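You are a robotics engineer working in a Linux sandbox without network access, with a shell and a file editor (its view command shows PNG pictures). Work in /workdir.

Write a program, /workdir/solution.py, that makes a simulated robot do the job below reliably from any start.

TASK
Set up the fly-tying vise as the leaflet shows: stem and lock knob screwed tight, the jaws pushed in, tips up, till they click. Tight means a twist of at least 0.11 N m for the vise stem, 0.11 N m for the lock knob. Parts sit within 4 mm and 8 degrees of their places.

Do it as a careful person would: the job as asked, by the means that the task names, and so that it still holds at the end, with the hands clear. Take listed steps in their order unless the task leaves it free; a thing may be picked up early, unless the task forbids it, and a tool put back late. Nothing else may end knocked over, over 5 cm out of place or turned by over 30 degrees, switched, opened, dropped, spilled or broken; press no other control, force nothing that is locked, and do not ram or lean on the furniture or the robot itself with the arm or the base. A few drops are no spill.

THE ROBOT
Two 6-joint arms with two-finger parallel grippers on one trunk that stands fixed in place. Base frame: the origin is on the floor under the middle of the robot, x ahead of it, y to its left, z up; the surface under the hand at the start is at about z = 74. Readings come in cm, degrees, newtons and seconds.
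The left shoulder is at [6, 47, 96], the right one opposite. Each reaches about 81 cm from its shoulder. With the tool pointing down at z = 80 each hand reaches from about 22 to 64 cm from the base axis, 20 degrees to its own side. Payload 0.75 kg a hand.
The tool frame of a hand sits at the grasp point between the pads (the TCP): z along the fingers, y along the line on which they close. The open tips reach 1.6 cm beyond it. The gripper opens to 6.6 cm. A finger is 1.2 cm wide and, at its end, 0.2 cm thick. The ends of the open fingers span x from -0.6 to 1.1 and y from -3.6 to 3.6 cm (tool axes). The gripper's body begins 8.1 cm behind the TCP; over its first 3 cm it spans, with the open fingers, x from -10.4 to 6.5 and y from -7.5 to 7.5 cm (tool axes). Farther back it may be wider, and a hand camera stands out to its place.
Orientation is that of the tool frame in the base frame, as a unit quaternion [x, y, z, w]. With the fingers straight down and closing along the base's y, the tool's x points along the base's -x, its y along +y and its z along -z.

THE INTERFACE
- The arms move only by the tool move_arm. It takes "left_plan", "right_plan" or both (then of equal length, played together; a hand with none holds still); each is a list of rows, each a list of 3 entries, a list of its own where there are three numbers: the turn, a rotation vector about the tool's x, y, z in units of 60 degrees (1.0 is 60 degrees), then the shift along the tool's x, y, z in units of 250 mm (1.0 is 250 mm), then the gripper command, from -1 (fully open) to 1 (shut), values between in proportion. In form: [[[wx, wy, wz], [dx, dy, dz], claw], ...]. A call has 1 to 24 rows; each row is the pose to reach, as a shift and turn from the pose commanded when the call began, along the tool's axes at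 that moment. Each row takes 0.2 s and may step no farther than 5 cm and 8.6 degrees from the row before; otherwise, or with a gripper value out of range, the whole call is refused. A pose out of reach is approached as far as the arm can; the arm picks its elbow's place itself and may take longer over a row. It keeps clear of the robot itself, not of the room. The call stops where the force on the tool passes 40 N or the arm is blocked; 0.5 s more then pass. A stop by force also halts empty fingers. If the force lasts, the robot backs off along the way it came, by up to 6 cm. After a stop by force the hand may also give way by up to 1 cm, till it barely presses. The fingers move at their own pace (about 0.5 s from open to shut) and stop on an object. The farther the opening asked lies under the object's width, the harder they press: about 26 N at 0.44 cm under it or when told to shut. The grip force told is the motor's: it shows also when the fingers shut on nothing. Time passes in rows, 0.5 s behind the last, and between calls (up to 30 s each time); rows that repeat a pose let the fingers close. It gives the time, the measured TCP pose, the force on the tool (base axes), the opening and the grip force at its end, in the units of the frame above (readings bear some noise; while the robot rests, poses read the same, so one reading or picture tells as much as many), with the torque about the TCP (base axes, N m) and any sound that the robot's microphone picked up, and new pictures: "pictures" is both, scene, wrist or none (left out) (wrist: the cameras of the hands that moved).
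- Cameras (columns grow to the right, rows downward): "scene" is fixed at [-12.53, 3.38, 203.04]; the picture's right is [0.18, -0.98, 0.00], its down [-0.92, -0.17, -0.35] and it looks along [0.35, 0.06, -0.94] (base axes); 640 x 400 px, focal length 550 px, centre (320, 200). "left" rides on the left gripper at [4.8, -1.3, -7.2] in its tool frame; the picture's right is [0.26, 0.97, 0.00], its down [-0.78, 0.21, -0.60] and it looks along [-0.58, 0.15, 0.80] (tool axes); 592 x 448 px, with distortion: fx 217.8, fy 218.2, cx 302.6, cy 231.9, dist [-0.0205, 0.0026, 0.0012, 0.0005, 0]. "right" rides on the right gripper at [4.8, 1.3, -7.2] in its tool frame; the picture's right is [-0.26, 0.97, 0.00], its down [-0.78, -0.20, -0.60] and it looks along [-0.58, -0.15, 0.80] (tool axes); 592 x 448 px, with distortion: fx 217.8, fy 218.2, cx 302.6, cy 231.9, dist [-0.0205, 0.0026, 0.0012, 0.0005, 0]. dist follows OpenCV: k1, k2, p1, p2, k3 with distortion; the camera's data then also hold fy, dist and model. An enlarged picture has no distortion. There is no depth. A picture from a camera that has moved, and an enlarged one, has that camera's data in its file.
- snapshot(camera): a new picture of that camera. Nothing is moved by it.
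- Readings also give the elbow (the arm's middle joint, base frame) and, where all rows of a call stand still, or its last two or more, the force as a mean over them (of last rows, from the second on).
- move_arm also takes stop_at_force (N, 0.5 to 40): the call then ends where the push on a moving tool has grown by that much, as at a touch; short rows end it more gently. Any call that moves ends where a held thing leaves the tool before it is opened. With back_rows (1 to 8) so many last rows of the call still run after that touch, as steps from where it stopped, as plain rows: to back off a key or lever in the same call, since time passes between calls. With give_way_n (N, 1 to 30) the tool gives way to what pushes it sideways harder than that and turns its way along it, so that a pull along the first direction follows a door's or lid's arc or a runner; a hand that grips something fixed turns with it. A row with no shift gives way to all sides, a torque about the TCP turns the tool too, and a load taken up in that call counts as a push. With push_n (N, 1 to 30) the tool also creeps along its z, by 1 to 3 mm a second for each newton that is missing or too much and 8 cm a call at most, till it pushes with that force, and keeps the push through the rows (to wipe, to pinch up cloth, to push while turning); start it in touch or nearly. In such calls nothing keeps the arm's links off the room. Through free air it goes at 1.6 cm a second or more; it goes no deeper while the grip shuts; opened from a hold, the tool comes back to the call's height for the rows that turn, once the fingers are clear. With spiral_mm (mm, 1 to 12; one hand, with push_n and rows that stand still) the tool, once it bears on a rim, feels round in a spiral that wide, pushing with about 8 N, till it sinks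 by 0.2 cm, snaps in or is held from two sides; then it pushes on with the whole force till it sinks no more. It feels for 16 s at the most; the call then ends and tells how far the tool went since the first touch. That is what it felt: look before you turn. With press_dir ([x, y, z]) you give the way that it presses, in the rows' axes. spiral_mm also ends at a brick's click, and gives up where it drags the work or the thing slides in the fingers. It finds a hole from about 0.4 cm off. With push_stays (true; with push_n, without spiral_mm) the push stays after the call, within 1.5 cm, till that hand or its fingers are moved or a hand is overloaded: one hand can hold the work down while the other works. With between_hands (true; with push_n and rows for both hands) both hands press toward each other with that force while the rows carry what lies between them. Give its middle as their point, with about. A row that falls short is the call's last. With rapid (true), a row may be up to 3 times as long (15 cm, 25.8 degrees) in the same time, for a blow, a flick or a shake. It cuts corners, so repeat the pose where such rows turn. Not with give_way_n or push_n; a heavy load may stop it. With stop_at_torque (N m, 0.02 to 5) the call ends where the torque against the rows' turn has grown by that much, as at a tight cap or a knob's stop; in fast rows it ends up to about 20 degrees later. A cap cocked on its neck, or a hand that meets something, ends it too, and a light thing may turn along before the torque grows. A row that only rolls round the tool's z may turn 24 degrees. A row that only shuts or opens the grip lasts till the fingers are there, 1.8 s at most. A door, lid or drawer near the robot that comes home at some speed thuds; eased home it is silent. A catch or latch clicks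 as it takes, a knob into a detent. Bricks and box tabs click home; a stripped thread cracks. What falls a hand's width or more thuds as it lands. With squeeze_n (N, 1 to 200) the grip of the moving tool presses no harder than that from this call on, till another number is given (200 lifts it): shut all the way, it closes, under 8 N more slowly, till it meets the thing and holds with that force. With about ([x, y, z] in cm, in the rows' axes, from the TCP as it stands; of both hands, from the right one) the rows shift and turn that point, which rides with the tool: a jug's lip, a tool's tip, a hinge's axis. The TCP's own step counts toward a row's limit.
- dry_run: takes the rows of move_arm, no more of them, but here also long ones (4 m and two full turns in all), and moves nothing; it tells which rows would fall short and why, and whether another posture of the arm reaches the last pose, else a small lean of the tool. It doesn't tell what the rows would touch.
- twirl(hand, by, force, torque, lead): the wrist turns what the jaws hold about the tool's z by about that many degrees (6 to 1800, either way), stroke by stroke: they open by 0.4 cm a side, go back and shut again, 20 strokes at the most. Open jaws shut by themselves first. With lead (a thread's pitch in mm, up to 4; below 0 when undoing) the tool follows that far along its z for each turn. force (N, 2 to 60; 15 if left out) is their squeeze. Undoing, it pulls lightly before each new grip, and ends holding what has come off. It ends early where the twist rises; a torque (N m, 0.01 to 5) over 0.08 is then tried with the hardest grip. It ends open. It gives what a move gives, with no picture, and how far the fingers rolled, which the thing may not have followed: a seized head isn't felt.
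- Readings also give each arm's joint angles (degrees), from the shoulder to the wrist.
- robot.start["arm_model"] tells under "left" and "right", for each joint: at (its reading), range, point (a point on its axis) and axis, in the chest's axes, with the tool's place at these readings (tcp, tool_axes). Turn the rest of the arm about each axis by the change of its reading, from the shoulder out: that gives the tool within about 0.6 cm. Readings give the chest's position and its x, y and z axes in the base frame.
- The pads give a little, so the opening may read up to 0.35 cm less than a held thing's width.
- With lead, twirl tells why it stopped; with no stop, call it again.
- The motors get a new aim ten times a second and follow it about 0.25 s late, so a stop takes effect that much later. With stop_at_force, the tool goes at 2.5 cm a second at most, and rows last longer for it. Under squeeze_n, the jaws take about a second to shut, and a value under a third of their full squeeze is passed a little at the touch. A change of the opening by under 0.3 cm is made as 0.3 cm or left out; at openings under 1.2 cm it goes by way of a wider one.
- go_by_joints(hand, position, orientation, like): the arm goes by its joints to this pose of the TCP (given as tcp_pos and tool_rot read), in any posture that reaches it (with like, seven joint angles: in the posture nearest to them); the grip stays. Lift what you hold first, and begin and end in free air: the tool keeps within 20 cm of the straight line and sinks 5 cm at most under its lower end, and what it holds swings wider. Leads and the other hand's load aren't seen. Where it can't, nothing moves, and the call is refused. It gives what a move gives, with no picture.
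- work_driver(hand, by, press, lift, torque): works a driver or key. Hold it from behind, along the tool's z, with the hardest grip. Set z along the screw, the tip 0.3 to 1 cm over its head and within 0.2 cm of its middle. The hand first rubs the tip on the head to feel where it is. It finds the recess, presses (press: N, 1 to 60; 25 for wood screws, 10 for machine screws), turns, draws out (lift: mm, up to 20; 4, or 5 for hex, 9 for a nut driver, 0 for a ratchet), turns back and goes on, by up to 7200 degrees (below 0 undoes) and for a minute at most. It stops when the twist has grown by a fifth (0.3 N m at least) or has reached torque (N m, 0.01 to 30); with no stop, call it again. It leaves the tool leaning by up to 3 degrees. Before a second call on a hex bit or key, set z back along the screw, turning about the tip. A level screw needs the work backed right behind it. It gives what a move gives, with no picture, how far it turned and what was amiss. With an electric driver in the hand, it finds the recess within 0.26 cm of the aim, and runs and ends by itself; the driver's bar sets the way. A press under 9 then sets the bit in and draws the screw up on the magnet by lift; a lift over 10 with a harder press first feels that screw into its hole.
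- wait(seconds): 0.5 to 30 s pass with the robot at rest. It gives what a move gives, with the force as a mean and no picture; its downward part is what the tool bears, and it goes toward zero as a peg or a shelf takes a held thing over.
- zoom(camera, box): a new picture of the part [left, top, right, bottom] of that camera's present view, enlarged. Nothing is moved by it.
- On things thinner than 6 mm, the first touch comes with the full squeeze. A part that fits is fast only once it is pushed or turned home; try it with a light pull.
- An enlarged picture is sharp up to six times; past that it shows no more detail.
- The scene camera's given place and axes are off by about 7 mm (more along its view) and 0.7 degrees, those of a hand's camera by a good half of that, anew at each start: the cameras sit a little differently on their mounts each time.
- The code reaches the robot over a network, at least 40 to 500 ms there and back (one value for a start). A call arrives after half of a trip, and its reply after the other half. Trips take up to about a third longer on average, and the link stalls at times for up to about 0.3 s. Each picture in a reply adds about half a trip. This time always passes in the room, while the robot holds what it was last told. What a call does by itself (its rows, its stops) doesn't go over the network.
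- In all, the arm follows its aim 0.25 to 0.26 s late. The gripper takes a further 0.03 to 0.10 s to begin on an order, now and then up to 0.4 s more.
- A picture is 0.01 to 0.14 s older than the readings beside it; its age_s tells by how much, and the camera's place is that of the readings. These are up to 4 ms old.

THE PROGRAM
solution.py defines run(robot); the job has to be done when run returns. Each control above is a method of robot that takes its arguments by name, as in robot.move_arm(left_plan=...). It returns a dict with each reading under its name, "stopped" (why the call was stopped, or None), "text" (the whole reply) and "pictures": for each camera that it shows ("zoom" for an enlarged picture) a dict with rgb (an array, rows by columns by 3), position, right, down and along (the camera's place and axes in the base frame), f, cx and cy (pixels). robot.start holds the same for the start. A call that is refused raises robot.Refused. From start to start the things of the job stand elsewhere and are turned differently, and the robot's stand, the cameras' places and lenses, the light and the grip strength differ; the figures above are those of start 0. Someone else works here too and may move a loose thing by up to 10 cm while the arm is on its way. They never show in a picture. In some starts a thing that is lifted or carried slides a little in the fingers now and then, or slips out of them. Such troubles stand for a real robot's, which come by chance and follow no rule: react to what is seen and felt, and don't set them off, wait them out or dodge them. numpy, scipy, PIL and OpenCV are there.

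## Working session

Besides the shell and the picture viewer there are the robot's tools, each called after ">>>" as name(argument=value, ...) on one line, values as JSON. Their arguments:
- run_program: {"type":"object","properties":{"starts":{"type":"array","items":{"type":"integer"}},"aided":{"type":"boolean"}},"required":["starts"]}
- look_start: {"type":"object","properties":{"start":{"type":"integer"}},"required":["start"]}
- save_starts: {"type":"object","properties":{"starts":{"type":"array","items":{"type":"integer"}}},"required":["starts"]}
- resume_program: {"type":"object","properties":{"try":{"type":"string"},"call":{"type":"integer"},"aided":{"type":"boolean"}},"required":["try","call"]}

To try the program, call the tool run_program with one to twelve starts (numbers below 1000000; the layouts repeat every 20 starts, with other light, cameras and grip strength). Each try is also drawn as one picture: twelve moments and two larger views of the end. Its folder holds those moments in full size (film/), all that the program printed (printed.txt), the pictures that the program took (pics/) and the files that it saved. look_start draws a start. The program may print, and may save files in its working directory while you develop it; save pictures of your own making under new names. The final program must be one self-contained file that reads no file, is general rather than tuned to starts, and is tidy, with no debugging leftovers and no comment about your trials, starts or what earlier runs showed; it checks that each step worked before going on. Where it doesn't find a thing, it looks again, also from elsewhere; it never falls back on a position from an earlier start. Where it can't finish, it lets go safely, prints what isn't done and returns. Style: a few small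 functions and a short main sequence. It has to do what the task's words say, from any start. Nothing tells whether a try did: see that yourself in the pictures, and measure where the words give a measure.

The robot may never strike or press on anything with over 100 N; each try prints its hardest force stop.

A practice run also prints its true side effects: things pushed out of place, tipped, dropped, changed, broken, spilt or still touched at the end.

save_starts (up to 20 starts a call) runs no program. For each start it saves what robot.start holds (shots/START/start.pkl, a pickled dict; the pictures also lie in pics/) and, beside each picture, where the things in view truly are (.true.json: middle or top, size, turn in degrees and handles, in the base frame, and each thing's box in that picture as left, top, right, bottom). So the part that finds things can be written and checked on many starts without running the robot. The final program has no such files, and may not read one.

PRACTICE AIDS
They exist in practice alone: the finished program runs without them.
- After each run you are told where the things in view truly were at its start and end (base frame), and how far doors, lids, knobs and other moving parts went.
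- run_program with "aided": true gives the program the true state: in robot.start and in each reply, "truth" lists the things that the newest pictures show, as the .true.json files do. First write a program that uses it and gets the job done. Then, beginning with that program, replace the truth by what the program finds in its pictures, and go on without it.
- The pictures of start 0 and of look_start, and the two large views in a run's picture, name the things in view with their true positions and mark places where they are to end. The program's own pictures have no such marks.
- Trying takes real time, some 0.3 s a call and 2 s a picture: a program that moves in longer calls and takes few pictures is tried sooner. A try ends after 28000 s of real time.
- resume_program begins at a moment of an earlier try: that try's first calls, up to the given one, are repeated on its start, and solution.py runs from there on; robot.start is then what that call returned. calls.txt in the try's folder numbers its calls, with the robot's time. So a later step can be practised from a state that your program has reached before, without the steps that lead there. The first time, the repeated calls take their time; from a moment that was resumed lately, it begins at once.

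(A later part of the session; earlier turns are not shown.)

```bash
cd /workdir; grep -v "look \|CHECKPOINT" runs/044_start118/log.txt | sed -n 111,200p | cut -c1-260
```

```text
[426 806s] turn 2160 twist 0.10 lag -0.6 gap 2.25 z 94.70 [37.34  2.97 94.85] [0.1] {'knob': ([37.4, 2.6, 93.3], -76.0, 0)} {'pedestal': ([41.4, 2.5, 75.4], 179.0, 0)}
[427 807s] turn 2164 twist 0.14 lag -0.4 gap 2.25 z 94.70 [37.34  2.97 94.85] [0.11] {'knob': ([37.4, 2.6, 93.3], -80.0, 0)} {'pedestal': ([41.4, 2.5, 75.4], 179.0, 0)}
[428 808s] turn 2168 twist 0.16 lag -0.7 gap 2.25 z 94.70 [37.34  2.98 94.85] [0.11] {'knob': ([37.4, 2.6, 93.3], -84.0, 0)} {'pedestal': ([41.4, 2.5, 75.4], 179.0, 0)}
[429 809s] turn 2172 twist 0.22 lag -0.5 gap 2.25 z 94.70 [37.34  2.99 94.85] [0.1] {'knob': ([37.4, 2.6, 93.3], -88.0, 0)} {'pedestal': ([41.4, 2.5, 75.4], 179.0, 0)}
[430 810s] turn 2176 twist 0.24 lag -0.6 gap 2.25 z 94.69 [37.34  2.98 94.85] [0.11] {'knob': ([37.4, 2.6, 93.3], -92.0, 0)} {'pedestal': ([41.4, 2.5, 75.4], 179.0, 0)}
[431 811s] hand yaw -15.8
[438 821s] tight knob False {'knob'} [ -0.01   0.01  18.54  -0.04  -0.03 -16.18]  TRUE ped (41.4 2.5 75.4; 179.0) knob [-0.    0.03 19.3 ] yaw -91 tilt 0 head [-0.38 -1.28 17.4 ] yaw -7 tilt 90 dish [ 3.8 -0.2  5.6] yaw 177 tilt 0 cradle [ 3.78 -4.8  15.3 ] ya
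[438 821s] plan jaws left 1.28 [3.47 0.   1.08] tilt -12
[446 837s] grip jaws 1.53 [-3.7   0.11  0.14]
[456 855s] backed jaws [ 2.56  0.1  -0.85  1.48  0.52  0.11] [ 4.1 -5.3 -0.2]
[460 863s] peck jaws [ 2.03  0.31 -0.04  0.25  0.09  0.31] sunk -0.03 trim [0. 0. 0.] [7.5, -3.4, -3.6]  TRUE ped (41.4 2.5 75.4; 179.0) jaws [ 8.2   0.17 18.  ] yaw -90 tilt 90
[463 868s] peck jaws [ 2.02  0.32  0.59 -2.4  -0.66  0.86] sunk -1.00 trim [0. 0. 0.] [4.7, 1.6, -4.4]  TRUE ped (41.4 2.5 75.4; 179.0) jaws [ 8.2   0.27 18.7 ] yaw -116 tilt 89
[466 872s] backed jaws [2.88 0.27 0.22 2.15 0.23 0.16] [-3.7  3.8 -2. ]
[469 878s] peck jaws [ 1.98  0.11 -0.62  0.48  0.25  0.24] sunk -1.00 trim [ 0.   -0.11 -0.21] [7.6, -4.0, -4.0]  TRUE ped (41.4 2.5 75.4; 179.0) jaws [ 8.2  -0.03 17.4 ] yaw -93 tilt 90
[472 883s] backed jaws [2.85 0.09 0.06 0.41 0.44 0.09] [-3.   4.4 -2. ]
[475 889s] peck jaws [ 2.01  0.04 -0.39  0.49  0.03  0.16] sunk -1.00 trim [ 0.   -0.15  0.  ] [10.8, -7.0, -2.2]  TRUE ped (41.4 2.5 75.4; 179.0) jaws [ 8.2  -0.13 17.7 ] yaw -101 tilt 90
[478 893s] backed jaws [ 2.9  -0.24 -0.38  0.58  0.08 -0.93] [ 1.9 -2.4 -1.6]
[481 898s] peck jaws [ 1.95  0.05  0.08  0.05 -0.08  1.1 ] sunk 0.05 trim [ 0.   -0.17  0.14] [11.0, -7.2, -1.1]  TRUE ped (41.4 2.5 75.4; 179.0) jaws [ 8.1   0.07 18.1 ] yaw -98 tilt 90
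[484 904s] peck jaws [  1.71  -0.05  -0.04  -1.95 -11.86   0.28] sunk 0.29 trim [ 0.   -0.17  0.14] [2.9, 1.4, 0.4]  TRUE ped (41.4 2.5 75.4; 179.0) jaws [ 7.6  -0.14 18.9 ] yaw -180 tilt 78
[487 908s] backed jaws [ 1.5   0.05  0.02  0.2   4.31 -7.38] [ 1.1 -3.6 -2.3]
[496 922s] peck jaws [ 2.04  0.55  0.06  0.7  -7.23 -7.41] sunk -1.00 trim [ 0.   -0.15  0.15] [5.1, 2.5, -3.1]  TRUE ped (41.4 2.6 75.4; 179.0) jaws [ 7.76  2.07 18.6 ] yaw -154 tilt 83
[499 926s] backed jaws [ 2.64  1.08  0.16  0.29 -0.6  -0.31] [-1.5  1.3 -0.9]
[509 943s] peck jaws [ 1.99  0.59 -0.16  0.09  0.04  0.4 ] sunk -1.00 trim [ 0.   -0.28  0.22] [6.2, 1.2, -4.4]  TRUE ped (41.4 2.6 75.4; 179.0) jaws [ 7.65  2.86 17.9 ] yaw -73 tilt 90
[512 947s] backed jaws [ 2.19  0.6  -1.05  1.01  0.9  -0.91] [ 0.2  0.8 -1.8]
[513 950s]    ! move_arm None ['left hand out of reach, approached as far as the arm can: row 1 (row 1: the arm is stretched; short by 1.2 cm and 1.0 degrees)']
[522 963s] peck jaws [ 1.99  0.22  0.06  0.82 -0.11 -3.84] sunk 0.01 trim [ 0.   -0.48  0.27] [5.5, -0.6, -2.4]  TRUE ped (41.4 2.6 75.4; 179.0) jaws [ 7.65  2.86 18.1 ] yaw -73 tilt 90
[525 968s] peck jaws [ 1.63 -0.04 -0.05  0.35 -7.67  1.95] sunk 0.37 trim [ 0.   -0.48  0.27] [4.9, 0.7, -3.5]  TRUE ped (41.4 2.6 75.4; 179.0) jaws [ 7.15  2.66 18.6 ] yaw -151 tilt 83
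[528 972s] backed jaws [  1.67   0.09  -0.02  -0.88  -4.26 -14.89] [-0.9 -2.3 -1. ]
[533 982s] peck jaws [ 1.92 -1.    0.52  0.72 -0.83 -6.11] sunk -1.00 trim [ 0.   -0.47  0.29] [7.4, -0.7, 1.1]  TRUE ped (41.4 2.6 75.4; 179.0) jaws [ 7.02  4.35 18.6 ] yaw -71 tilt 90
[533 982s] TROUBLE the jaws does not go in
[547 1007s] backed jaws [ 2.45  0.2   0.15  0.28 -0.99 -3.08] [-3.9  3.2 -2.5]
[551 1015s] peck jaws [ 0.66 -0.07  0.01 -0.03  1.21  1.27] sunk 1.34 trim [0. 0. 0.] [3.4, -2.8, -4.0]  TRUE ped (41.4 2.6 75.4; 179.0) jaws [ 5.22  4.32 17.9 ] yaw 15 tilt 91
[554 1020s] slide [ 0.47 -0.13 -0.03  0.4  -2.26 -0.99] [ 4.7  0.6 -4.2]  TRUE ped (41.1 2.9 75.5; -178.0) jaws [ 5.32  3.56 18.2 ] yaw -131 tilt 88
[557 1025s] slide [ 0.18 -0.04  0.03  0.31 -0.04  0.38] [ 3.3  1.1 -5.8]  TRUE ped (41.1 2.9 75.4; -178.0) jaws [ 5.03  3.77 18.1 ] yaw -99 tilt 90
[557 1025s] steady right [ 0.04 -0.07  5.68] tilt 66
[565 1045s] grip sleeve 1.64 [ 5.3  -0.11  2.03]
[567 1048s] press 4 [-3.11 -2.52 -0.03] [ 6.6 -0.6 -0.4] | [ 3.42  2.77 -7.97] [-2.6 -3.4  8.3] | [ 0.08 -0.13 -0.03 -0.22 -0.24  0.19] [ 0.02  0.01 -0.05  0.02 -0.08  0.07]  TRUE ped (41.1 2.9 75.4; -178.0) jaws [ 5.03  3.77 18.1 ] yaw -122 tilt 89
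[569 1051s] press 8 [-6.22 -5.03 -0.06] [ 7.3  3.9 -6.8] | [  6.84   5.54 -10.94] [-3.7 -3.1  7.5] | [ 0.03 -0.13 -0.02 -0.25 -0.13  0.19] [ 0.09  0.   -0.2  -0.35  0.21  0.41]  TRUE ped (41.1 2.9 75.4; -178.0) jaws [ 5.03  3.77 18.1 ] yaw -118 tilt 89
[571 1055s] press 11 [-8.55 -6.92 -0.08] [  5.3   8.5 -10.4] | [  9.41   7.61 -10.92] [-5.8 -5.3  5.4] | [-0.06 -0.11  0.03 -0.03  0.08  0.29] [ 0.09  0.02 -0.21 -0.23  0.33  0.29]  TRUE ped (41.1 2.9 75.4; -178.0) jaws [ 4.94  3.87 18.1 ] yaw -134 tilt 88
[573 1058s] press 13 [-10.11  -8.18  -0.09] [12.5  4.8 -4.5] | [ 11.12   9.   -10.9 ] [-5.6 -3.5  3.9] | [-0.13 -0.15  0.01 -0.07  0.2   0.02] [ 0.12  0.07 -0.23  0.16  0.51  0.22]  TRUE ped (41.0 3.1 75.4; -177.0) jaws [ 4.99  3.65 18.1 ] yaw -135 tilt 88
[575 1061s]    ! move_arm None ['heard: snap']
[575 1061s] press 14 [-10.88  -8.81  -0.1 ] [ 8.8  8.3 -8.3] | [ 11.97   9.69 -10.89] [-6.4 -1.9  5.9] | [-0.2  -0.26 -0.02 -0.26  0.28  0.03] [ 0.11  0.09 -0.27  0.01  0.5   0.5 ]  TRUE ped (40.9 3.1 75.4; -176.0) jaws [ 5.04  3.44 18.1 ] yaw -132 tilt 89
[577 1064s] press 10 [-7.77 -6.29 -0.07] [ 9.6  4.5 -5. ] | [  8.55   6.92 -10.92] [-4.4 -1.2  6.7] | [-0.28 -0.27  0.02 -0.21  0.31 -0.08] [ 0.07  0.05 -0.26 -0.03  0.39  0.6 ]  TRUE ped (40.8 3.2 75.4; -175.0) jaws [ 5.09  3.32 18.1 ] yaw -130 tilt 89
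[579 1068s] press 6 [-4.66 -3.77 -0.04] [  0.    6.4 -10.4] | [  5.13   4.15 -10.95] [-2.4 -0.2  5.4] | [-0.4  -0.2   0.03 -0.03  0.42 -0.27] [ 0.02  0.05 -0.26  0.04  0.51  0.55]  TRUE ped (40.8 3.3 75.4; -175.0) jaws [ 5.09  3.32 18.1 ] yaw -126 tilt 89
[581 1071s] press 2 [-1.55 -1.26 -0.01] [-5.   6.9 -6. ] | [ 1.71  1.38 -3.98] [-0.6 -0.4 -0.9] | [-0.3  -0.3   0.05  0.13  0.29 -0.8 ] [-0.06  0.04 -0.21 -0.1   0.51  0.34]  TRUE ped (40.7 3.3 75.4; -174.0) jaws [ 5.33  3.08 18.1 ] yaw -114 tilt 89
[583 1074s] press 0 [-0. -0. -0.] [ 2.4 -2.4  0.4] | [0. 0. 0.] [-1.3 -2.2 -2.4] | [-0.29 -0.16 -0.02  0.02  0.29 -0.57] [-0.02  0.01 -0.08 -0.16  0.4   0.05]  TRUE ped (40.7 3.3 75.4; -174.0) jaws [ 5.34  3.18 18.  ] yaw -126 tilt 90
[592 1090s] discover dish [0.78, 0.78, 0.76, -0.28] ('pedestal', array([36.83,  3.07, 78.56,  0.06,  0.15, 38.44])) {'dish': ([39.8, 5.2, 79.6], -143.0, 0)}
[592 1090s] discover cradle [0.43, 0.47, 0.46, 0.3] ('pedestal', array([36.75,  3.  , 87.1 , -0.15,  2.49, -5.68])) {'cradle': ([42.8, 2.2, 89.3], 173.0, 2)}
[592 1090s] review True [array([ 0.03,  0.02, -0.06,  0.03,  0.14, 31.5 ]), array([-0.03, -0.05, -0.03, -1.07,  2.3 , 37.39])]  TRUE ped (40.7 3.3 75.4; -174.0) dish [3.3  1.98 5.6 ] yaw -149 tilt 0 cradle [ 5.97 -1.31 15.3 ] yaw 167 tilt 2
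[592 1090s] plan cradle left 1.78 [-0.  -0.   1.2] tilt 90
[601 1116s] grip cradle 1.82 [ 1.07  0.01 -0.11]
[602 1119s] guide cradle [-0.16  0.11 -0.11 -0.05 -0.32  0.28] [0.2 1.1 0.3]
[605 1124s] lay cradle [-0.03 -0.04 -0.09 -0.62 -0.36 -0.44] [0.5, -0.6, -0.3]  TRUE ped (40.7 3.3 75.4; -174.0) cradle [ 3.81 -4.71 15.6 ] yaw 129 tilt 0
[609 1130s] laid cradle [-0.07 -0.02 -0.02 -0.41  2.18 -0.62]  TRUE ped (40.7 3.3 75.4; -174.0) cradle [ 3.91 -4.72 15.3 ] yaw 129 tilt 2
[609 1130s] plan dish right 1.37 [-0.32  0.    1.43] tilt 58
[618 1156s] grip dish 2.11 [ 1.14 -0.06  1.01]
[619 1159s] guide dish [ 0.02  0.18  0.02  0.33 -0.04  0.08] [-1.3 -3.4  2.4]
[622 1163s] lay dish [ 0.06 -0.29 -0.04  0.19  0.42 64.95] [-2.1, -4.0, 2.6]  TRUE ped (40.7 3.3 75.4; -174.0) dish [ 3.79 -0.08  5.6 ] yaw 179 tilt 1
[623 1169s]    ! move_arm None ['right hand out of reach, approached as far as the arm can: row 10 (row 10: joint 2 at its end (1 is at the shoulder); short by 0.6 cm and 3.0 degrees)']
[623 1169s] guide dish [-0.08  0.73  0.14  0.44  0.17 35.91] [-1.9 -6.3  3.7]
[625 1169s] lay dish [ 0.04 -0.02  0.41  1.64 -1.13 24.6 ] [-1.9, -6.3, 3.7]  TRUE ped (40.7 3.3 75.4; -174.0) dish [ 3.29 -1.94  5.6 ] yaw 149 tilt 1
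[626 1173s]    ! move_arm None ['right hand out of reach, approached as far as the arm can: row 2 (row 2: joint 2 at its end (1 is at the shoulder); short by 1.0 cm and 2.0 degrees)']
[626 1173s] guide dish [ 0.11  0.13  1.12  3.21 -0.69 22.14] [ -4.7 -11.8  -2.9]
[628 1173s] lay dish [ 0.01  0.01  1.    0.49 -0.41 21.26] [-4.7, -11.8, -2.9]  TRUE ped (40.7 3.3 75.4; -174.0) dish [ 3.18 -2.03  6.1 ] yaw 147 tilt 2
[629 1178s]    ! move_arm None ['right hand out of reach, approached as far as the arm can: row 2 (row 2: joint 2 at its end (1 is at the shoulder); short by 0.6 cm and 2.0 degrees)']
[629 1178s] guide dish [ 0.06  0.02  1.3   1.27  0.06 20.24] [ -3.9 -12.5  -7. ]
[631 1178s] lay dish [ 0.19 -0.17  1.34  4.06  0.12 13.22] [-3.9, -12.5, -7.0]  TRUE ped (40.7 3.3 75.4; -174.0) dish [ 3.17 -2.13  6.3 ] yaw 146 tilt 3
[632 1182s]    ! move_arm None ['right hand out of reach, approached as far as the arm can: row 2 (row 2: joint 2 at its end (1 is at the shoulder); short by 0.4 cm and 1.0 degrees)']
[632 1182s] guide dish [ 0.25  0.12  1.85  5.23 -0.12 12.4 ] [ -1.4 -11.3 -11.6]
[636 1185s] laid dish [ 0.12  0.16  0.19  4.79 -1.78 28.39]  TRUE ped (40.7 3.5 75.4; -175.0) dish [ 3.11 -2.13  5.6 ] yaw 146 tilt 0
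[636 1185s] plan dish right 1.57 [-0.31  0.08  1.43] tilt 58
[646 1208s] grip dish 2.09 [1.15 0.04 1.01]
[647 1212s] guide dish [ 0.1   0.07  0.14  0.14 -0.23 -0.72] [-4.  -7.4  5.5]
[650 1217s] lay dish [ -0.16   0.07   0.03  -0.96   0.22 -31.41] [-3.3, -6.4, 5.2]  TRUE ped (40.7 3.5 75.4; -175.0) dish [ 3.12 -2.03  5.6 ] yaw 147 tilt 1
[651 1223s] guide dish [-0.06  0.14  0.21 -0.18 -0.17 -0.69] [-6.3 -8.8  7.8]
[653 1223s] lay dish [-0.08  0.05  0.05 -0.33  0.7   0.71] [-6.3, -8.8, 7.8]  TRUE ped (40.7 3.5 75.4; -175.0) dish [ 3.79 -0.08  5.6 ] yaw 178 tilt 1
[657 1229s] laid dish [-0.09  0.35  0.07 -0.97  0.41 -1.47]  TRUE ped (40.7 3.5 75.4; -175.0) dish [ 3.79 -0.08  5.6 ] yaw 178 tilt 0
[662 1243s] discover dish [0.83, 0.78, 0.82, -0.1] ('pedestal', array([36.76,  3.48, 78.56,  0.02,  0.43,  4.58])) {'dish': ([40.5, 3.4, 79.6], -177.0, 0)}
[662 1243s] discover cradle [0.52, 0.49, 0.01, 0.47] ('pedestal', array([ 36.74,   3.57,  87.09,   1.47,   1.96, -33.9 ])) {'cradle': ([41.7, -0.4, 89.4], 145.0, 2)}
[662 1243s] review True [array([ 0.  ,  0.02, -0.05,  0.13,  0.42, -1.43]), array([-0.04,  0.03, -0.02,  0.62,  2.34, 10.09])]  TRUE ped (40.7 3.5 75.4; -175.0) dish [ 3.79 -0.08  5.6 ] yaw 178 tilt 0 cradle [ 4.66 -3.97 15.4 ] yaw 140 tilt 2
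[662 1243s] plan cradle left 1.47 [-0.79 -0.21  1.43] tilt 75
[670 1265s] grip cradle 2.07 [1.27 0.   1.07]
[671 1268s] guide cradle [ 0.06 -0.    0.    0.37 -0.44 -0.4 ] [-1.4  1.5  1.3]
[674 1272s] lay cradle [-0.02 -0.01 -0.04  0.7  -0.01  0.07] [-0.2, 0.5, 0.0]  TRUE ped (40.7 3.5 75.4; -175.0) cradle [ 3.79 -4.7  15.6 ] yaw 129 tilt 1
[678 1278s] laid cradle [-0.06 -0.01  0.02  0.93  2.72 -0.89]  TRUE ped (40.7 3.5 75.4; -175.0) cradle [ 3.89 -4.71 15.3 ] yaw 129 tilt 2
[683 1292s] discover dish [-0.08, -0.1, -0.13, -0.11] ('pedestal', array([36.68,  3.45, 77.14,  0.1 ,  0.14,  3.84])) {'dish': ([40.5, 3.3, 79.6], -177.0, 0)}
[683 1292s] discover cradle [0.04, 0.01, -0.17, -0.0] ('pedestal', array([ 36.73,   3.4 ,  85.91,  -0.81,   1.97, -45.97])) {'cradle': ([41.0, -1.2, 89.3], 134.0, 2)}
[688 1306s] discover dish [0.82, 0.81, 0.81, 0.78] ('pedestal', array([36.82,  3.53, 78.56,  0.08,  0.06,  3.83])) {'dish': ([40.5, 3.3, 79.6], -177.0, 0)}
[688 1306s] discover cradle [0.62, 0.59, 0.52, 0.52] ('pedestal', array([ 36.77,   3.46,  87.07,   1.03,   2.34, -44.7 ])) {'cradle': ([41.0, -1.2, 89.3], 134.0, 2)}
[688 1306s] review True [array([ 0.02,  0.03, -0.05,  0.04,  0.07, -2.32]), array([-0.01, -0.02, -0.03,  0.08,  2.49, -0.83])]  TRUE ped (40.7 3.5 75.4; -175.0) dish [ 3.78 -0.18  5.6 ] yaw 178 tilt 0 cradle [ 3.89 -4.71 15.3 ] yaw 129 tilt 2
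```

```bash
cd /workdir; grep -v "look \|CHECKPOINT\| turn " runs/044_start113/log.txt | grep -A60 "tight knob" | cut -c1-260; for s in 104 105 107 108 111 113 114 115 116 117 118 119; do echo == $s; grep -h "tight stem\|tight knob\|END" runs/044_start$s/log.txt | sed -E 's/.*(tight stem|tight knob|END).*TRUE ped \(([^)]*)\)/\1 \2/' | grep -oE "^(tight stem|tight knob|END) [^a-z]*|stem \[[^]]*\] yaw -?[0-9]+|head \[[^]]*\]|jaws \[[^]]*\]" | tr '\n' ' '; echo; done
```

```text
[381 612s] tight knob False {'knob'} [  0.01  -0.    18.5   -0.02   0.01 -16.1 ]  TRUE ped (35.5 14.7 75.4; 101.0) knob [ 0.04  0.06 19.3 ] yaw -88 tilt 0 head [-0.13 -1.34 17.4 ] yaw -39 tilt 90 dish [3.74 0.25 5.6 ] yaw -177 tilt 0 cradle [ 4.04 -4.49 15.3 ]
[381 612s] plan jaws left 0.80 [3.86 0.   1.17] tilt 12
[389 627s] grip jaws 1.51 [ 4.06 -0.    0.19]
[400 645s] backed jaws [ 2.91  0.26 -0.22 -0.1   0.04  0.27] [ 1.6 -2.4 -1.8]
[403 650s] peck jaws [ 2.09  0.14 -0.03  1.07  0.18  0.53] sunk -0.09 trim [0. 0. 0.] [5.9, -8.3, -2.5]  TRUE ped (35.5 14.7 75.4; 101.0) jaws [ 8.11  1.24 18.  ] yaw -82 tilt 90
[406 655s] peck jaws [ 1.43 -0.25  0.04 -0.54  2.08  2.83] sunk 0.57 trim [0. 0. 0.] [-1.7, -1.7, -2.7]  TRUE ped (35.5 14.7 75.4; 101.0) jaws [ 7.54  0.94 17.9 ] yaw -27 tilt 92
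[409 659s] slide [ 1.22 -0.13  0.02 -0.26 -0.29 -1.86] [ 2.9 -6.9 -3. ]  TRUE ped (35.5 14.7 75.4; 101.0) jaws [ 7.29  0.68 18.1 ] yaw -114 tilt 89
[412 663s] slide [ 0.51 -0.12  0.   -1.59  0.07  0.76] [-0.5 -1.8  0.6]  TRUE ped (35.5 14.7 75.4; 101.0) jaws [ 6.58  0.72 18.  ] yaw -93 tilt 90
[415 667s] slide [ 0.34 -0.27 -0.   -2.26  0.38  2.38] [ 3.6 -7.6 -1.3]  TRUE ped (35.5 14.7 75.4; 101.0) jaws [ 6.37  0.66 18.1 ] yaw -96 tilt 89
[415 667s] steady right [ 0.27 -1.02  4.49] tilt 75
[416 671s] TROUBLE there is no free way for the right arm
[426 687s] discover jaws [-0.03, -0.05, -0.15, -0.18, -0.05] ('left', array([ 35.94,  15.27,  92.12,   5.94,   2.85, -69.32])) {'jaws': ([37.0, 11.1, 92.2], -99.0, 95)}
[432 699s] discover jaws [0.31, 0.27, 0.26, 0.26, 0.24] ('left', array([ 36.71,  12.18,  91.65,   8.45,   4.66, -75.28])) {'jaws': ([37.6, 7.9, 91.4], -98.0, 98)}
[438 706s] backed jaws [ 3.16 -0.11 -0.2  -1.51 -0.55 -0.07] [ 1.9 -2.3 -1.2]
[441 711s] peck jaws [2.   0.11 0.01 2.83 0.72 0.31] sunk -0.00 trim [0. 0. 0.] [4.6, -7.3, -2.9]  TRUE ped (35.6 14.7 75.4; 100.0) jaws [ 8.07  1.21 18.  ] yaw -80 tilt 90
[444 716s] peck jaws [ 1.8   0.03 -0.01  0.33 -0.28  0.88] sunk 0.20 trim [0. 0. 0.] [0.2, -5.0, 3.0]  TRUE ped (35.6 14.7 75.4; 100.0) jaws [ 8.    0.82 18.1 ] yaw -95 tilt 89
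[447 719s] backed jaws [ 2.91 -0.35 -0.13 -0.43  0.03 -0.42] [-2.2  2.  -0.7]
[450 724s] peck jaws [ 2.    0.43  0.13  2.89 -0.18 -1.21] sunk -1.00 trim [ 0.   -0.01  0.  ] [4.3, -6.4, -2.0]  TRUE ped (35.6 14.7 75.4; 100.0) jaws [ 8.09  1.31 18.2 ] yaw -90 tilt 90
[453 727s] backed jaws [ 2.92 -0.14  0.01 -1.26 -0.46  0.31] [-2.1  1.4 -1.9]
[456 732s] peck jaws [ 1.61 -0.01 -0.02 -0.24  0.22  1.67] sunk 0.39 trim [ 0.   -0.16 -0.04] [1.8, -3.0, -0.7]  TRUE ped (35.6 14.7 75.4; 100.0) jaws [ 7.71  0.87 18.  ] yaw -83 tilt 90
[459 737s] peck jaws [ 1.5   0.01 -0.01  0.29  1.2  -0.  ] sunk 0.50 trim [ 0.   -0.16 -0.04] [-0.8, -1.8, -4.8]  TRUE ped (35.6 14.7 75.4; 100.0) jaws [ 7.59  0.79 18.  ] yaw -64 tilt 91
[462 741s] slide [ 1.1  -0.04 -0.01 -0.48 -0.3  -1.02] [ 4.1 -6.  -3.5]  TRUE ped (35.6 14.7 75.4; 100.0) jaws [ 7.18  0.76 18.  ] yaw -98 tilt 90
[465 745s] slide [ 0.52 -0.04  0.02 -0.84  0.36 -0.26] [ 0.2 -1.7 -1.9]  TRUE ped (35.6 14.7 75.4; 100.0) jaws [ 6.57  0.77 18.  ] yaw -86 tilt 90
[468 748s] slide [ 0.18 -0.34 -0.04 -6.12  0.37  3.82] [ 2.1 -7.2 -3.5]  TRUE ped (35.6 14.7 75.4; 100.0) jaws [ 6.26  0.72 18.  ] yaw -87 tilt 90
[468 748s] steady right [ 0.27 -1.02  4.49] tilt 75
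[476 775s] grip sleeve 1.69 [4.27 0.22 2.09]
[478 778s] press 4 [-1.12  3.84 -0.02] [ 4.2 -7.1 -6.1] | [ 1.23 -4.22 -7.98] [-2.9 -1.3 11.2] | [-0.11  0.11  0.02  0.24  0.04  0.12] [ 0.02  0.02 -0.01  0.1   0.01  0.08]  TRUE ped (35.6 14.7 75.4; 100.0) jaws [ 6.16  0.74 18.  ] yaw -89 tilt 90
[480 781s] press 8 [-2.24  7.68 -0.03] [-2.7 -1.4  0.1] | [  2.46  -8.45 -10.96] [-1.7  9.2 10.4] | [-0.05  0.02 -0.03  0.36  0.26  0.04] [ 0.01 -0.   -0.    0.1  -0.12  0.1 ]  TRUE ped (35.6 14.7 75.4; 100.0) jaws [ 6.26  0.72 18.  ] yaw -87 tilt 90
[482 784s] press 11 [-3.08 10.56 -0.05] [ 2.6 -8.8  2.6] | [  3.39 -11.62 -10.95] [-2.4 12.8 10.6] | [-0.06  0.04 -0.02  0.16  0.13  0.16] [ 0.05 -0.04  0.01 -0.17 -0.17  0.07]  TRUE ped (35.6 14.7 75.4; 100.0) jaws [ 6.26  0.72 18.  ] yaw -92 tilt 90
[484 787s] press 13 [-3.64 12.48 -0.06] [  2.4 -12.9   0.8] | [  4.   -13.73 -10.94] [-3.9 13.2 11.9] | [-0.08  0.06 -0.02  0.22  0.1  -0.02] [ 0.03 -0.04  0.   -0.13 -0.3   0.09]  TRUE ped (35.6 14.7 75.4; 100.0) jaws [ 6.26  0.72 18.  ] yaw -89 tilt 90
[486 789s] press 14 [-3.92 13.44 -0.06] [  1.  -10.2   0.5] | [  4.09 -14.02 -10.94] [-5.7 10.6 15.8] | [-0.06  0.07 -0.02  0.28  0.08  0.19] [ 0.03 -0.03  0.   -0.22 -0.31  0.05]  TRUE ped (35.6 14.7 75.4; 100.0) jaws [ 6.26  0.72 18.  ] yaw -87 tilt 90
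[488 792s] press 15 [-4.2  14.4  -0.06] [  1.  -11.1   1. ] | [  4.09 -14.02 -10.94] [-6.7  8.6 17.1] | [-0.04  0.07 -0.03  0.4   0.18  0.24] [ 0.05 -0.04 -0.02 -0.13 -0.19  0.07]  TRUE ped (35.6 14.7 75.4; 100.0) jaws [ 6.26  0.72 18.  ] yaw -83 tilt 90
[490 795s] press 16 [-4.48 15.36 -0.07] [  2.4 -13.    2.2] | [  4.09 -14.02 -10.94] [-7.7  7.2 17.4] | [-0.05  0.1  -0.01  0.39  0.22  0.16] [ 0.07 -0.05 -0.03 -0.1   0.18  0.06]  TRUE ped (35.6 14.7 75.4; 100.0) jaws [ 6.16  0.74 18.  ] yaw -82 tilt 90
[492 798s] press 17 [-4.76 16.32 -0.07] [  3.  -15.3   5.1] | [  4.09 -14.02 -10.94] [-6.9 10.1 15.1] | [-0.04  0.11 -0.01  0.34  0.28  0.23] [ 0.06 -0.04 -0.04 -0.12  0.09  0.12]  TRUE ped (35.6 14.7 75.4; 100.0) jaws [ 6.16  0.74 18.  ] yaw -82 tilt 90
[494 801s] press 18 [-5.04 17.28 -0.08] [  3.7 -15.    3.9] | [  4.09 -14.03 -10.94] [-4.5 14.6 11.3] | [-0.05  0.11 -0.01  0.34  0.32  0.16] [ 0.06 -0.04 -0.04 -0.21  0.01  0.17]  TRUE ped (35.6 14.7 75.4; 100.0) jaws [ 6.16  0.74 18.  ] yaw -82 tilt 90
[496 804s] press 19 [-5.32 18.24 -0.08] [  3.6 -17.5   4.7] | [  4.09 -14.03 -10.94] [-4.8 14.9 10.3] | [-0.06  0.11 -0.01  0.37  0.21 -0.07] [ 0.05 -0.04 -0.03 -0.24 -0.08  0.22]  TRUE ped (35.6 14.7 75.4; 100.0) jaws [ 6.16  0.74 18.  ] yaw -81 tilt 90
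[498 806s]    ! move_arm None ['heard: snap']
[498 806s] press 20 [-5.6  19.2  -0.09] [  3.  -15.9   8.2] | [  4.1  -14.04 -10.94] [-4.1 15.1 10.8] | [-0.05  0.16 -0.02  0.37  0.25  0.12] [ 0.05 -0.05 -0.04 -0.29 -0.1   0.18]  TRUE ped (35.6 14.7 75.4; 100.0) jaws [ 6.16  0.74 18.  ] yaw -80 tilt 90
[500 809s] press 16 [-4.48 15.36 -0.07] [  0.7 -10.7   4.5] | [  4.09 -14.03 -10.94] [-4.5 15.  10.6] | [-0.05  0.17 -0.01  0.32  0.36  0.21] [ 0.06 -0.05 -0.04 -0.34 -0.08  0.17]  TRUE ped (35.6 14.7 75.4; 100.0) jaws [ 6.16  0.74 18.  ] yaw -82 tilt 90
[502 812s] press 12 [-3.36 11.52 -0.05] [ 1.1 -9.2  4.7] | [  3.7  -12.67 -10.94] [-2.6 14.5 12.2] | [-0.03  0.17 -0.02  0.36  0.36  0.27] [ 0.06 -0.07 -0.04 -0.27 -0.34 -0.04]  TRUE ped (35.6 14.7 75.4; 100.0) jaws [ 6.16  0.74 18.  ] yaw -82 tilt 90
[504 815s] press 8 [-2.24  7.68 -0.03] [ 0.5 -4.   6.5] | [  2.46  -8.45 -10.96] [-5.6 -1.7 16. ] | [-0.01  0.18 -0.02  0.31  0.28  0.32] [ 0.1  -0.05 -0.07 -0.05 -0.25  0.27]  TRUE ped (35.6 14.7 75.4; 100.0) jaws [ 6.16  0.74 18.  ] yaw -83 tilt 90
[506 818s] press 4 [-1.12  3.84 -0.02] [-1.3  0.3  2.3] | [ 1.23 -4.22 -7.98] [0.  4.3 7.4] | [-0.02  0.15 -0.02  0.36  0.24  0.29] [ 0.11 -0.07 -0.07 -0.06 -0.11  0.04]  TRUE ped (35.6 14.7 75.4; 100.0) jaws [ 6.16  0.74 18.  ] yaw -79 tilt 90
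[508 820s] press 0 [-0.  0. -0.] [-3.   6.1  4. ] | [ 0. -0.  0.] [ 0.5  1.2 -1.8] | [-0.02  0.13 -0.03  0.33  0.27  0.36] [ 0.09 -0.05 -0.06 -0.23 -0.12 -0.15]  TRUE ped (35.6 14.7 75.4; 100.0) jaws [ 6.16  0.74 18.  ] yaw -79 tilt 90
[517 836s] discover dish [0.66, 0.62, 0.7, 0.58] ('pedestal', array([ 35.16,  18.35,  78.68,   0.16,   0.39, -78.73])) {'dish': ([35.6, 14.9, 79.6], 102.0, 0)}
[517 836s] discover cradle [0.54, 0.53, 0.47, 0.34] ('pedestal', array([  35.21,   18.36,   87.15,    3.32,   -0.64, -129.55])) {'cradle': ([31.0, 13.9, 89.3], 50.0, 2)}
[517 836s] review True [array([ 0.01, -0.  , -0.05, -0.09,  0.38,  0.87]), array([-0.02,  0.02, -0.08,  1.59,  2.19,  0.04])]  TRUE ped (35.6 14.7 75.4; 100.0) dish [3.8  0.03 5.6 ] yaw -178 tilt 0 cradle [ 3.99 -4.67 15.3 ] yaw 130 tilt 2
[519 846s] END  TRUE ped (35.6 14.7 75.4; 100.0) stem [ 0.04 -0.01 10.6 ] yaw 100 tilt 0 dish [3.8  0.03 5.6 ] yaw -178 tilt 0 sleeve [ 0.04 -0.01  9.9 ] yaw 114 tilt 0 cradle [ 3.99 -4.67 15.3 ] yaw 130 tilt 2 head [-0.21 -1.39 17.4 ] yaw 0 tilt 90 knob [ 0.0
== 104
tight stem 40.5 4.5 75.4; 168.0  stem [ 0.02 -0.03 10.6 ] yaw -90 head [  7.6  -15.49   1.9 ] tight knob 40.5 4.5 75.4; 168.0  head [-0.32 -1.33 17.4 ] END 40.5 4.5 75.4; 168.0  stem [ 0.02 -0.03 10.6 ] yaw -87 head [-0.3  -1.42 17.4 ] jaws [ 6.17  0.36 18.  ] 
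== 105
tight stem 44.5 12.9 75.4; 1.0  stem [-0.   -0.03 10.6 ] yaw -179 head [ 7.93 19.13  1.9 ] tight knob 44.6 13.0 75.4; 1.0  head [-0.42 -1.32 17.4 ] END 44.6 13.0 75.4; 1.0  stem [-0.   -0.03 10.6 ] yaw 178 head [-0.42 -1.32 17.4 ] jaws [ 6.2  -0.24 18.  ] 
== 107
tight stem 40.4 18.3 75.4; -11.0  stem [ 0.04 -0.06 10.6 ] yaw 90 head [ 4.22 19.81  1.9 ] tight knob 40.4 18.4 75.4; -11.0  head [-0.44 -1.27 17.4 ] END 40.4 18.4 75.4; -11.0  stem [-0.08  0.02 10.6 ] yaw 88 head [-0.44 -1.27 17.4 ] jaws [ 6.16 -0.09 18.  ] 
== 108
tight stem 38.9 6.0 75.4; -148.0  stem [ 0.    0.02 10.6 ] yaw 2 head [ -6.97 -13.78   1.9 ] tight knob 38.9 6.0 75.4; -148.0  head [-0.35 -1.29 17.4 ] END 38.9 6.0 75.4; -148.0  stem [ 0.    0.02 10.6 ] yaw -1 head [-0.35 -1.29 17.4 ] jaws [ 6.19 -0.07 18.  ] 
== 111
tight stem 42.3 6.2 75.4; 36.0  stem [-0.02  0.08 10.6 ] yaw 2 head [15.64 13.3   1.9 ] tight knob 42.4 5.9 75.4; 38.0  head [-0.47 -1.33 17.4 ] END 42.4 6.0 75.4; 38.0  stem [ 0.08  0.02 10.6 ] yaw -4 head [-0.41 -1.25 17.4 ] jaws [ 6.25 -0.36 18.  ] 
== 113
tight stem 35.5 14.6 75.4; 101.0  stem [ 0.04  0.06 10.6 ] yaw 98 head [25.54 -1.84  1.9 ] tight knob 35.5 14.7 75.4; 101.0  head [-0.13 -1.34 17.4 ] END 35.6 14.7 75.4; 100.0  stem [ 0.04 -0.01 10.6 ] yaw 100 head [-0.21 -1.39 17.4 ] jaws [ 6.16  0.74 18.  ] 
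== 114
tight stem 47.9 12.7 75.4; -153.0  stem [ 0.02 -0.1  10.6 ] yaw -2 head [-10.82 -14.56   1.9 ] tight knob 47.9 12.6 75.4; -153.0  head [-0.39 -1.35 17.4 ] END 47.8 12.6 75.4; -152.0  stem [ 0.06  0.05 10.6 ] yaw -2 head [-0.33 -1.32 17.4 ] jaws [ 6.28 -0.19 18.  ] 
== 115
tight stem 41.3 9.4 75.4; -31.0  stem [ 0.    0.05 10.6 ] yaw 94 head [-1.88 19.68  1.9 ] tight knob 41.3 9.4 75.4; -31.0  head [-0.34 -1.32 17.4 ] END 41.3 9.4 75.4; -31.0  stem [ 0.    0.05 10.6 ] yaw 89 head [-0.34 -1.32 17.4 ] jaws [ 6.56  0.02 17.9 ] 
== 116
tight stem 45.1 11.6 75.4; 18.0  stem [ 0.02  0.03 10.6 ] yaw 179 head [14.09 16.49  1.9 ] tight knob 45.4 11.5 75.4; 17.0  head [-0.49 -1.35 17.4 ] END 45.4 11.5 75.4; 17.0  stem [ 0.02 -0.04 10.6 ] yaw 175 head [-0.49 -1.35 17.4 ] jaws [ 6.23 -0.58 18.  ] 
== 117
tight stem 36.2 16.0 75.4; -178.0  stem [-0.    0.04 10.6 ] yaw 178 head [  3.25 -15.78   1.9 ] tight knob 36.2 16.0 75.4; -178.0  head [-0.45 -1.25 17.4 ] END 36.2 16.0 75.4; -178.0  stem [-0.    0.04 10.6 ] yaw 175 head [-0.45 -1.25 17.4 ] jaws [ 6.18 -0.58 18.  ] 
== 118
tight stem 41.4 2.5 75.4; 179.0  stem [-0.    0.03 10.6 ] yaw -85 head [  6.13 -18.97   1.9 ] tight knob 41.4 2.5 75.4; 179.0  head [-0.38 -1.28 17.4 ] END 40.7 3.5 75.4; -175.0  stem [-0.01  0.05 10.6 ] yaw -51 head [ 0.57 -1.31 17.4 ] jaws [ 4.94  3.83 18.  ] 
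== 119
tight stem 41.1 16.7 75.4; -90.0  stem [ 0.   0.  10.6] yaw -88 head [-14.2   0.    1.9] tight knob 41.0 16.5 75.4; -89.0  head [-0.42 -1.22 17.4 ] END 41.0 16.4 75.4; -90.0  stem [ 0.   0.  10.6] yaw -95 head [-0.4 -1.3 17.4] jaws [ 6.2 -0.5 18. ] 
```

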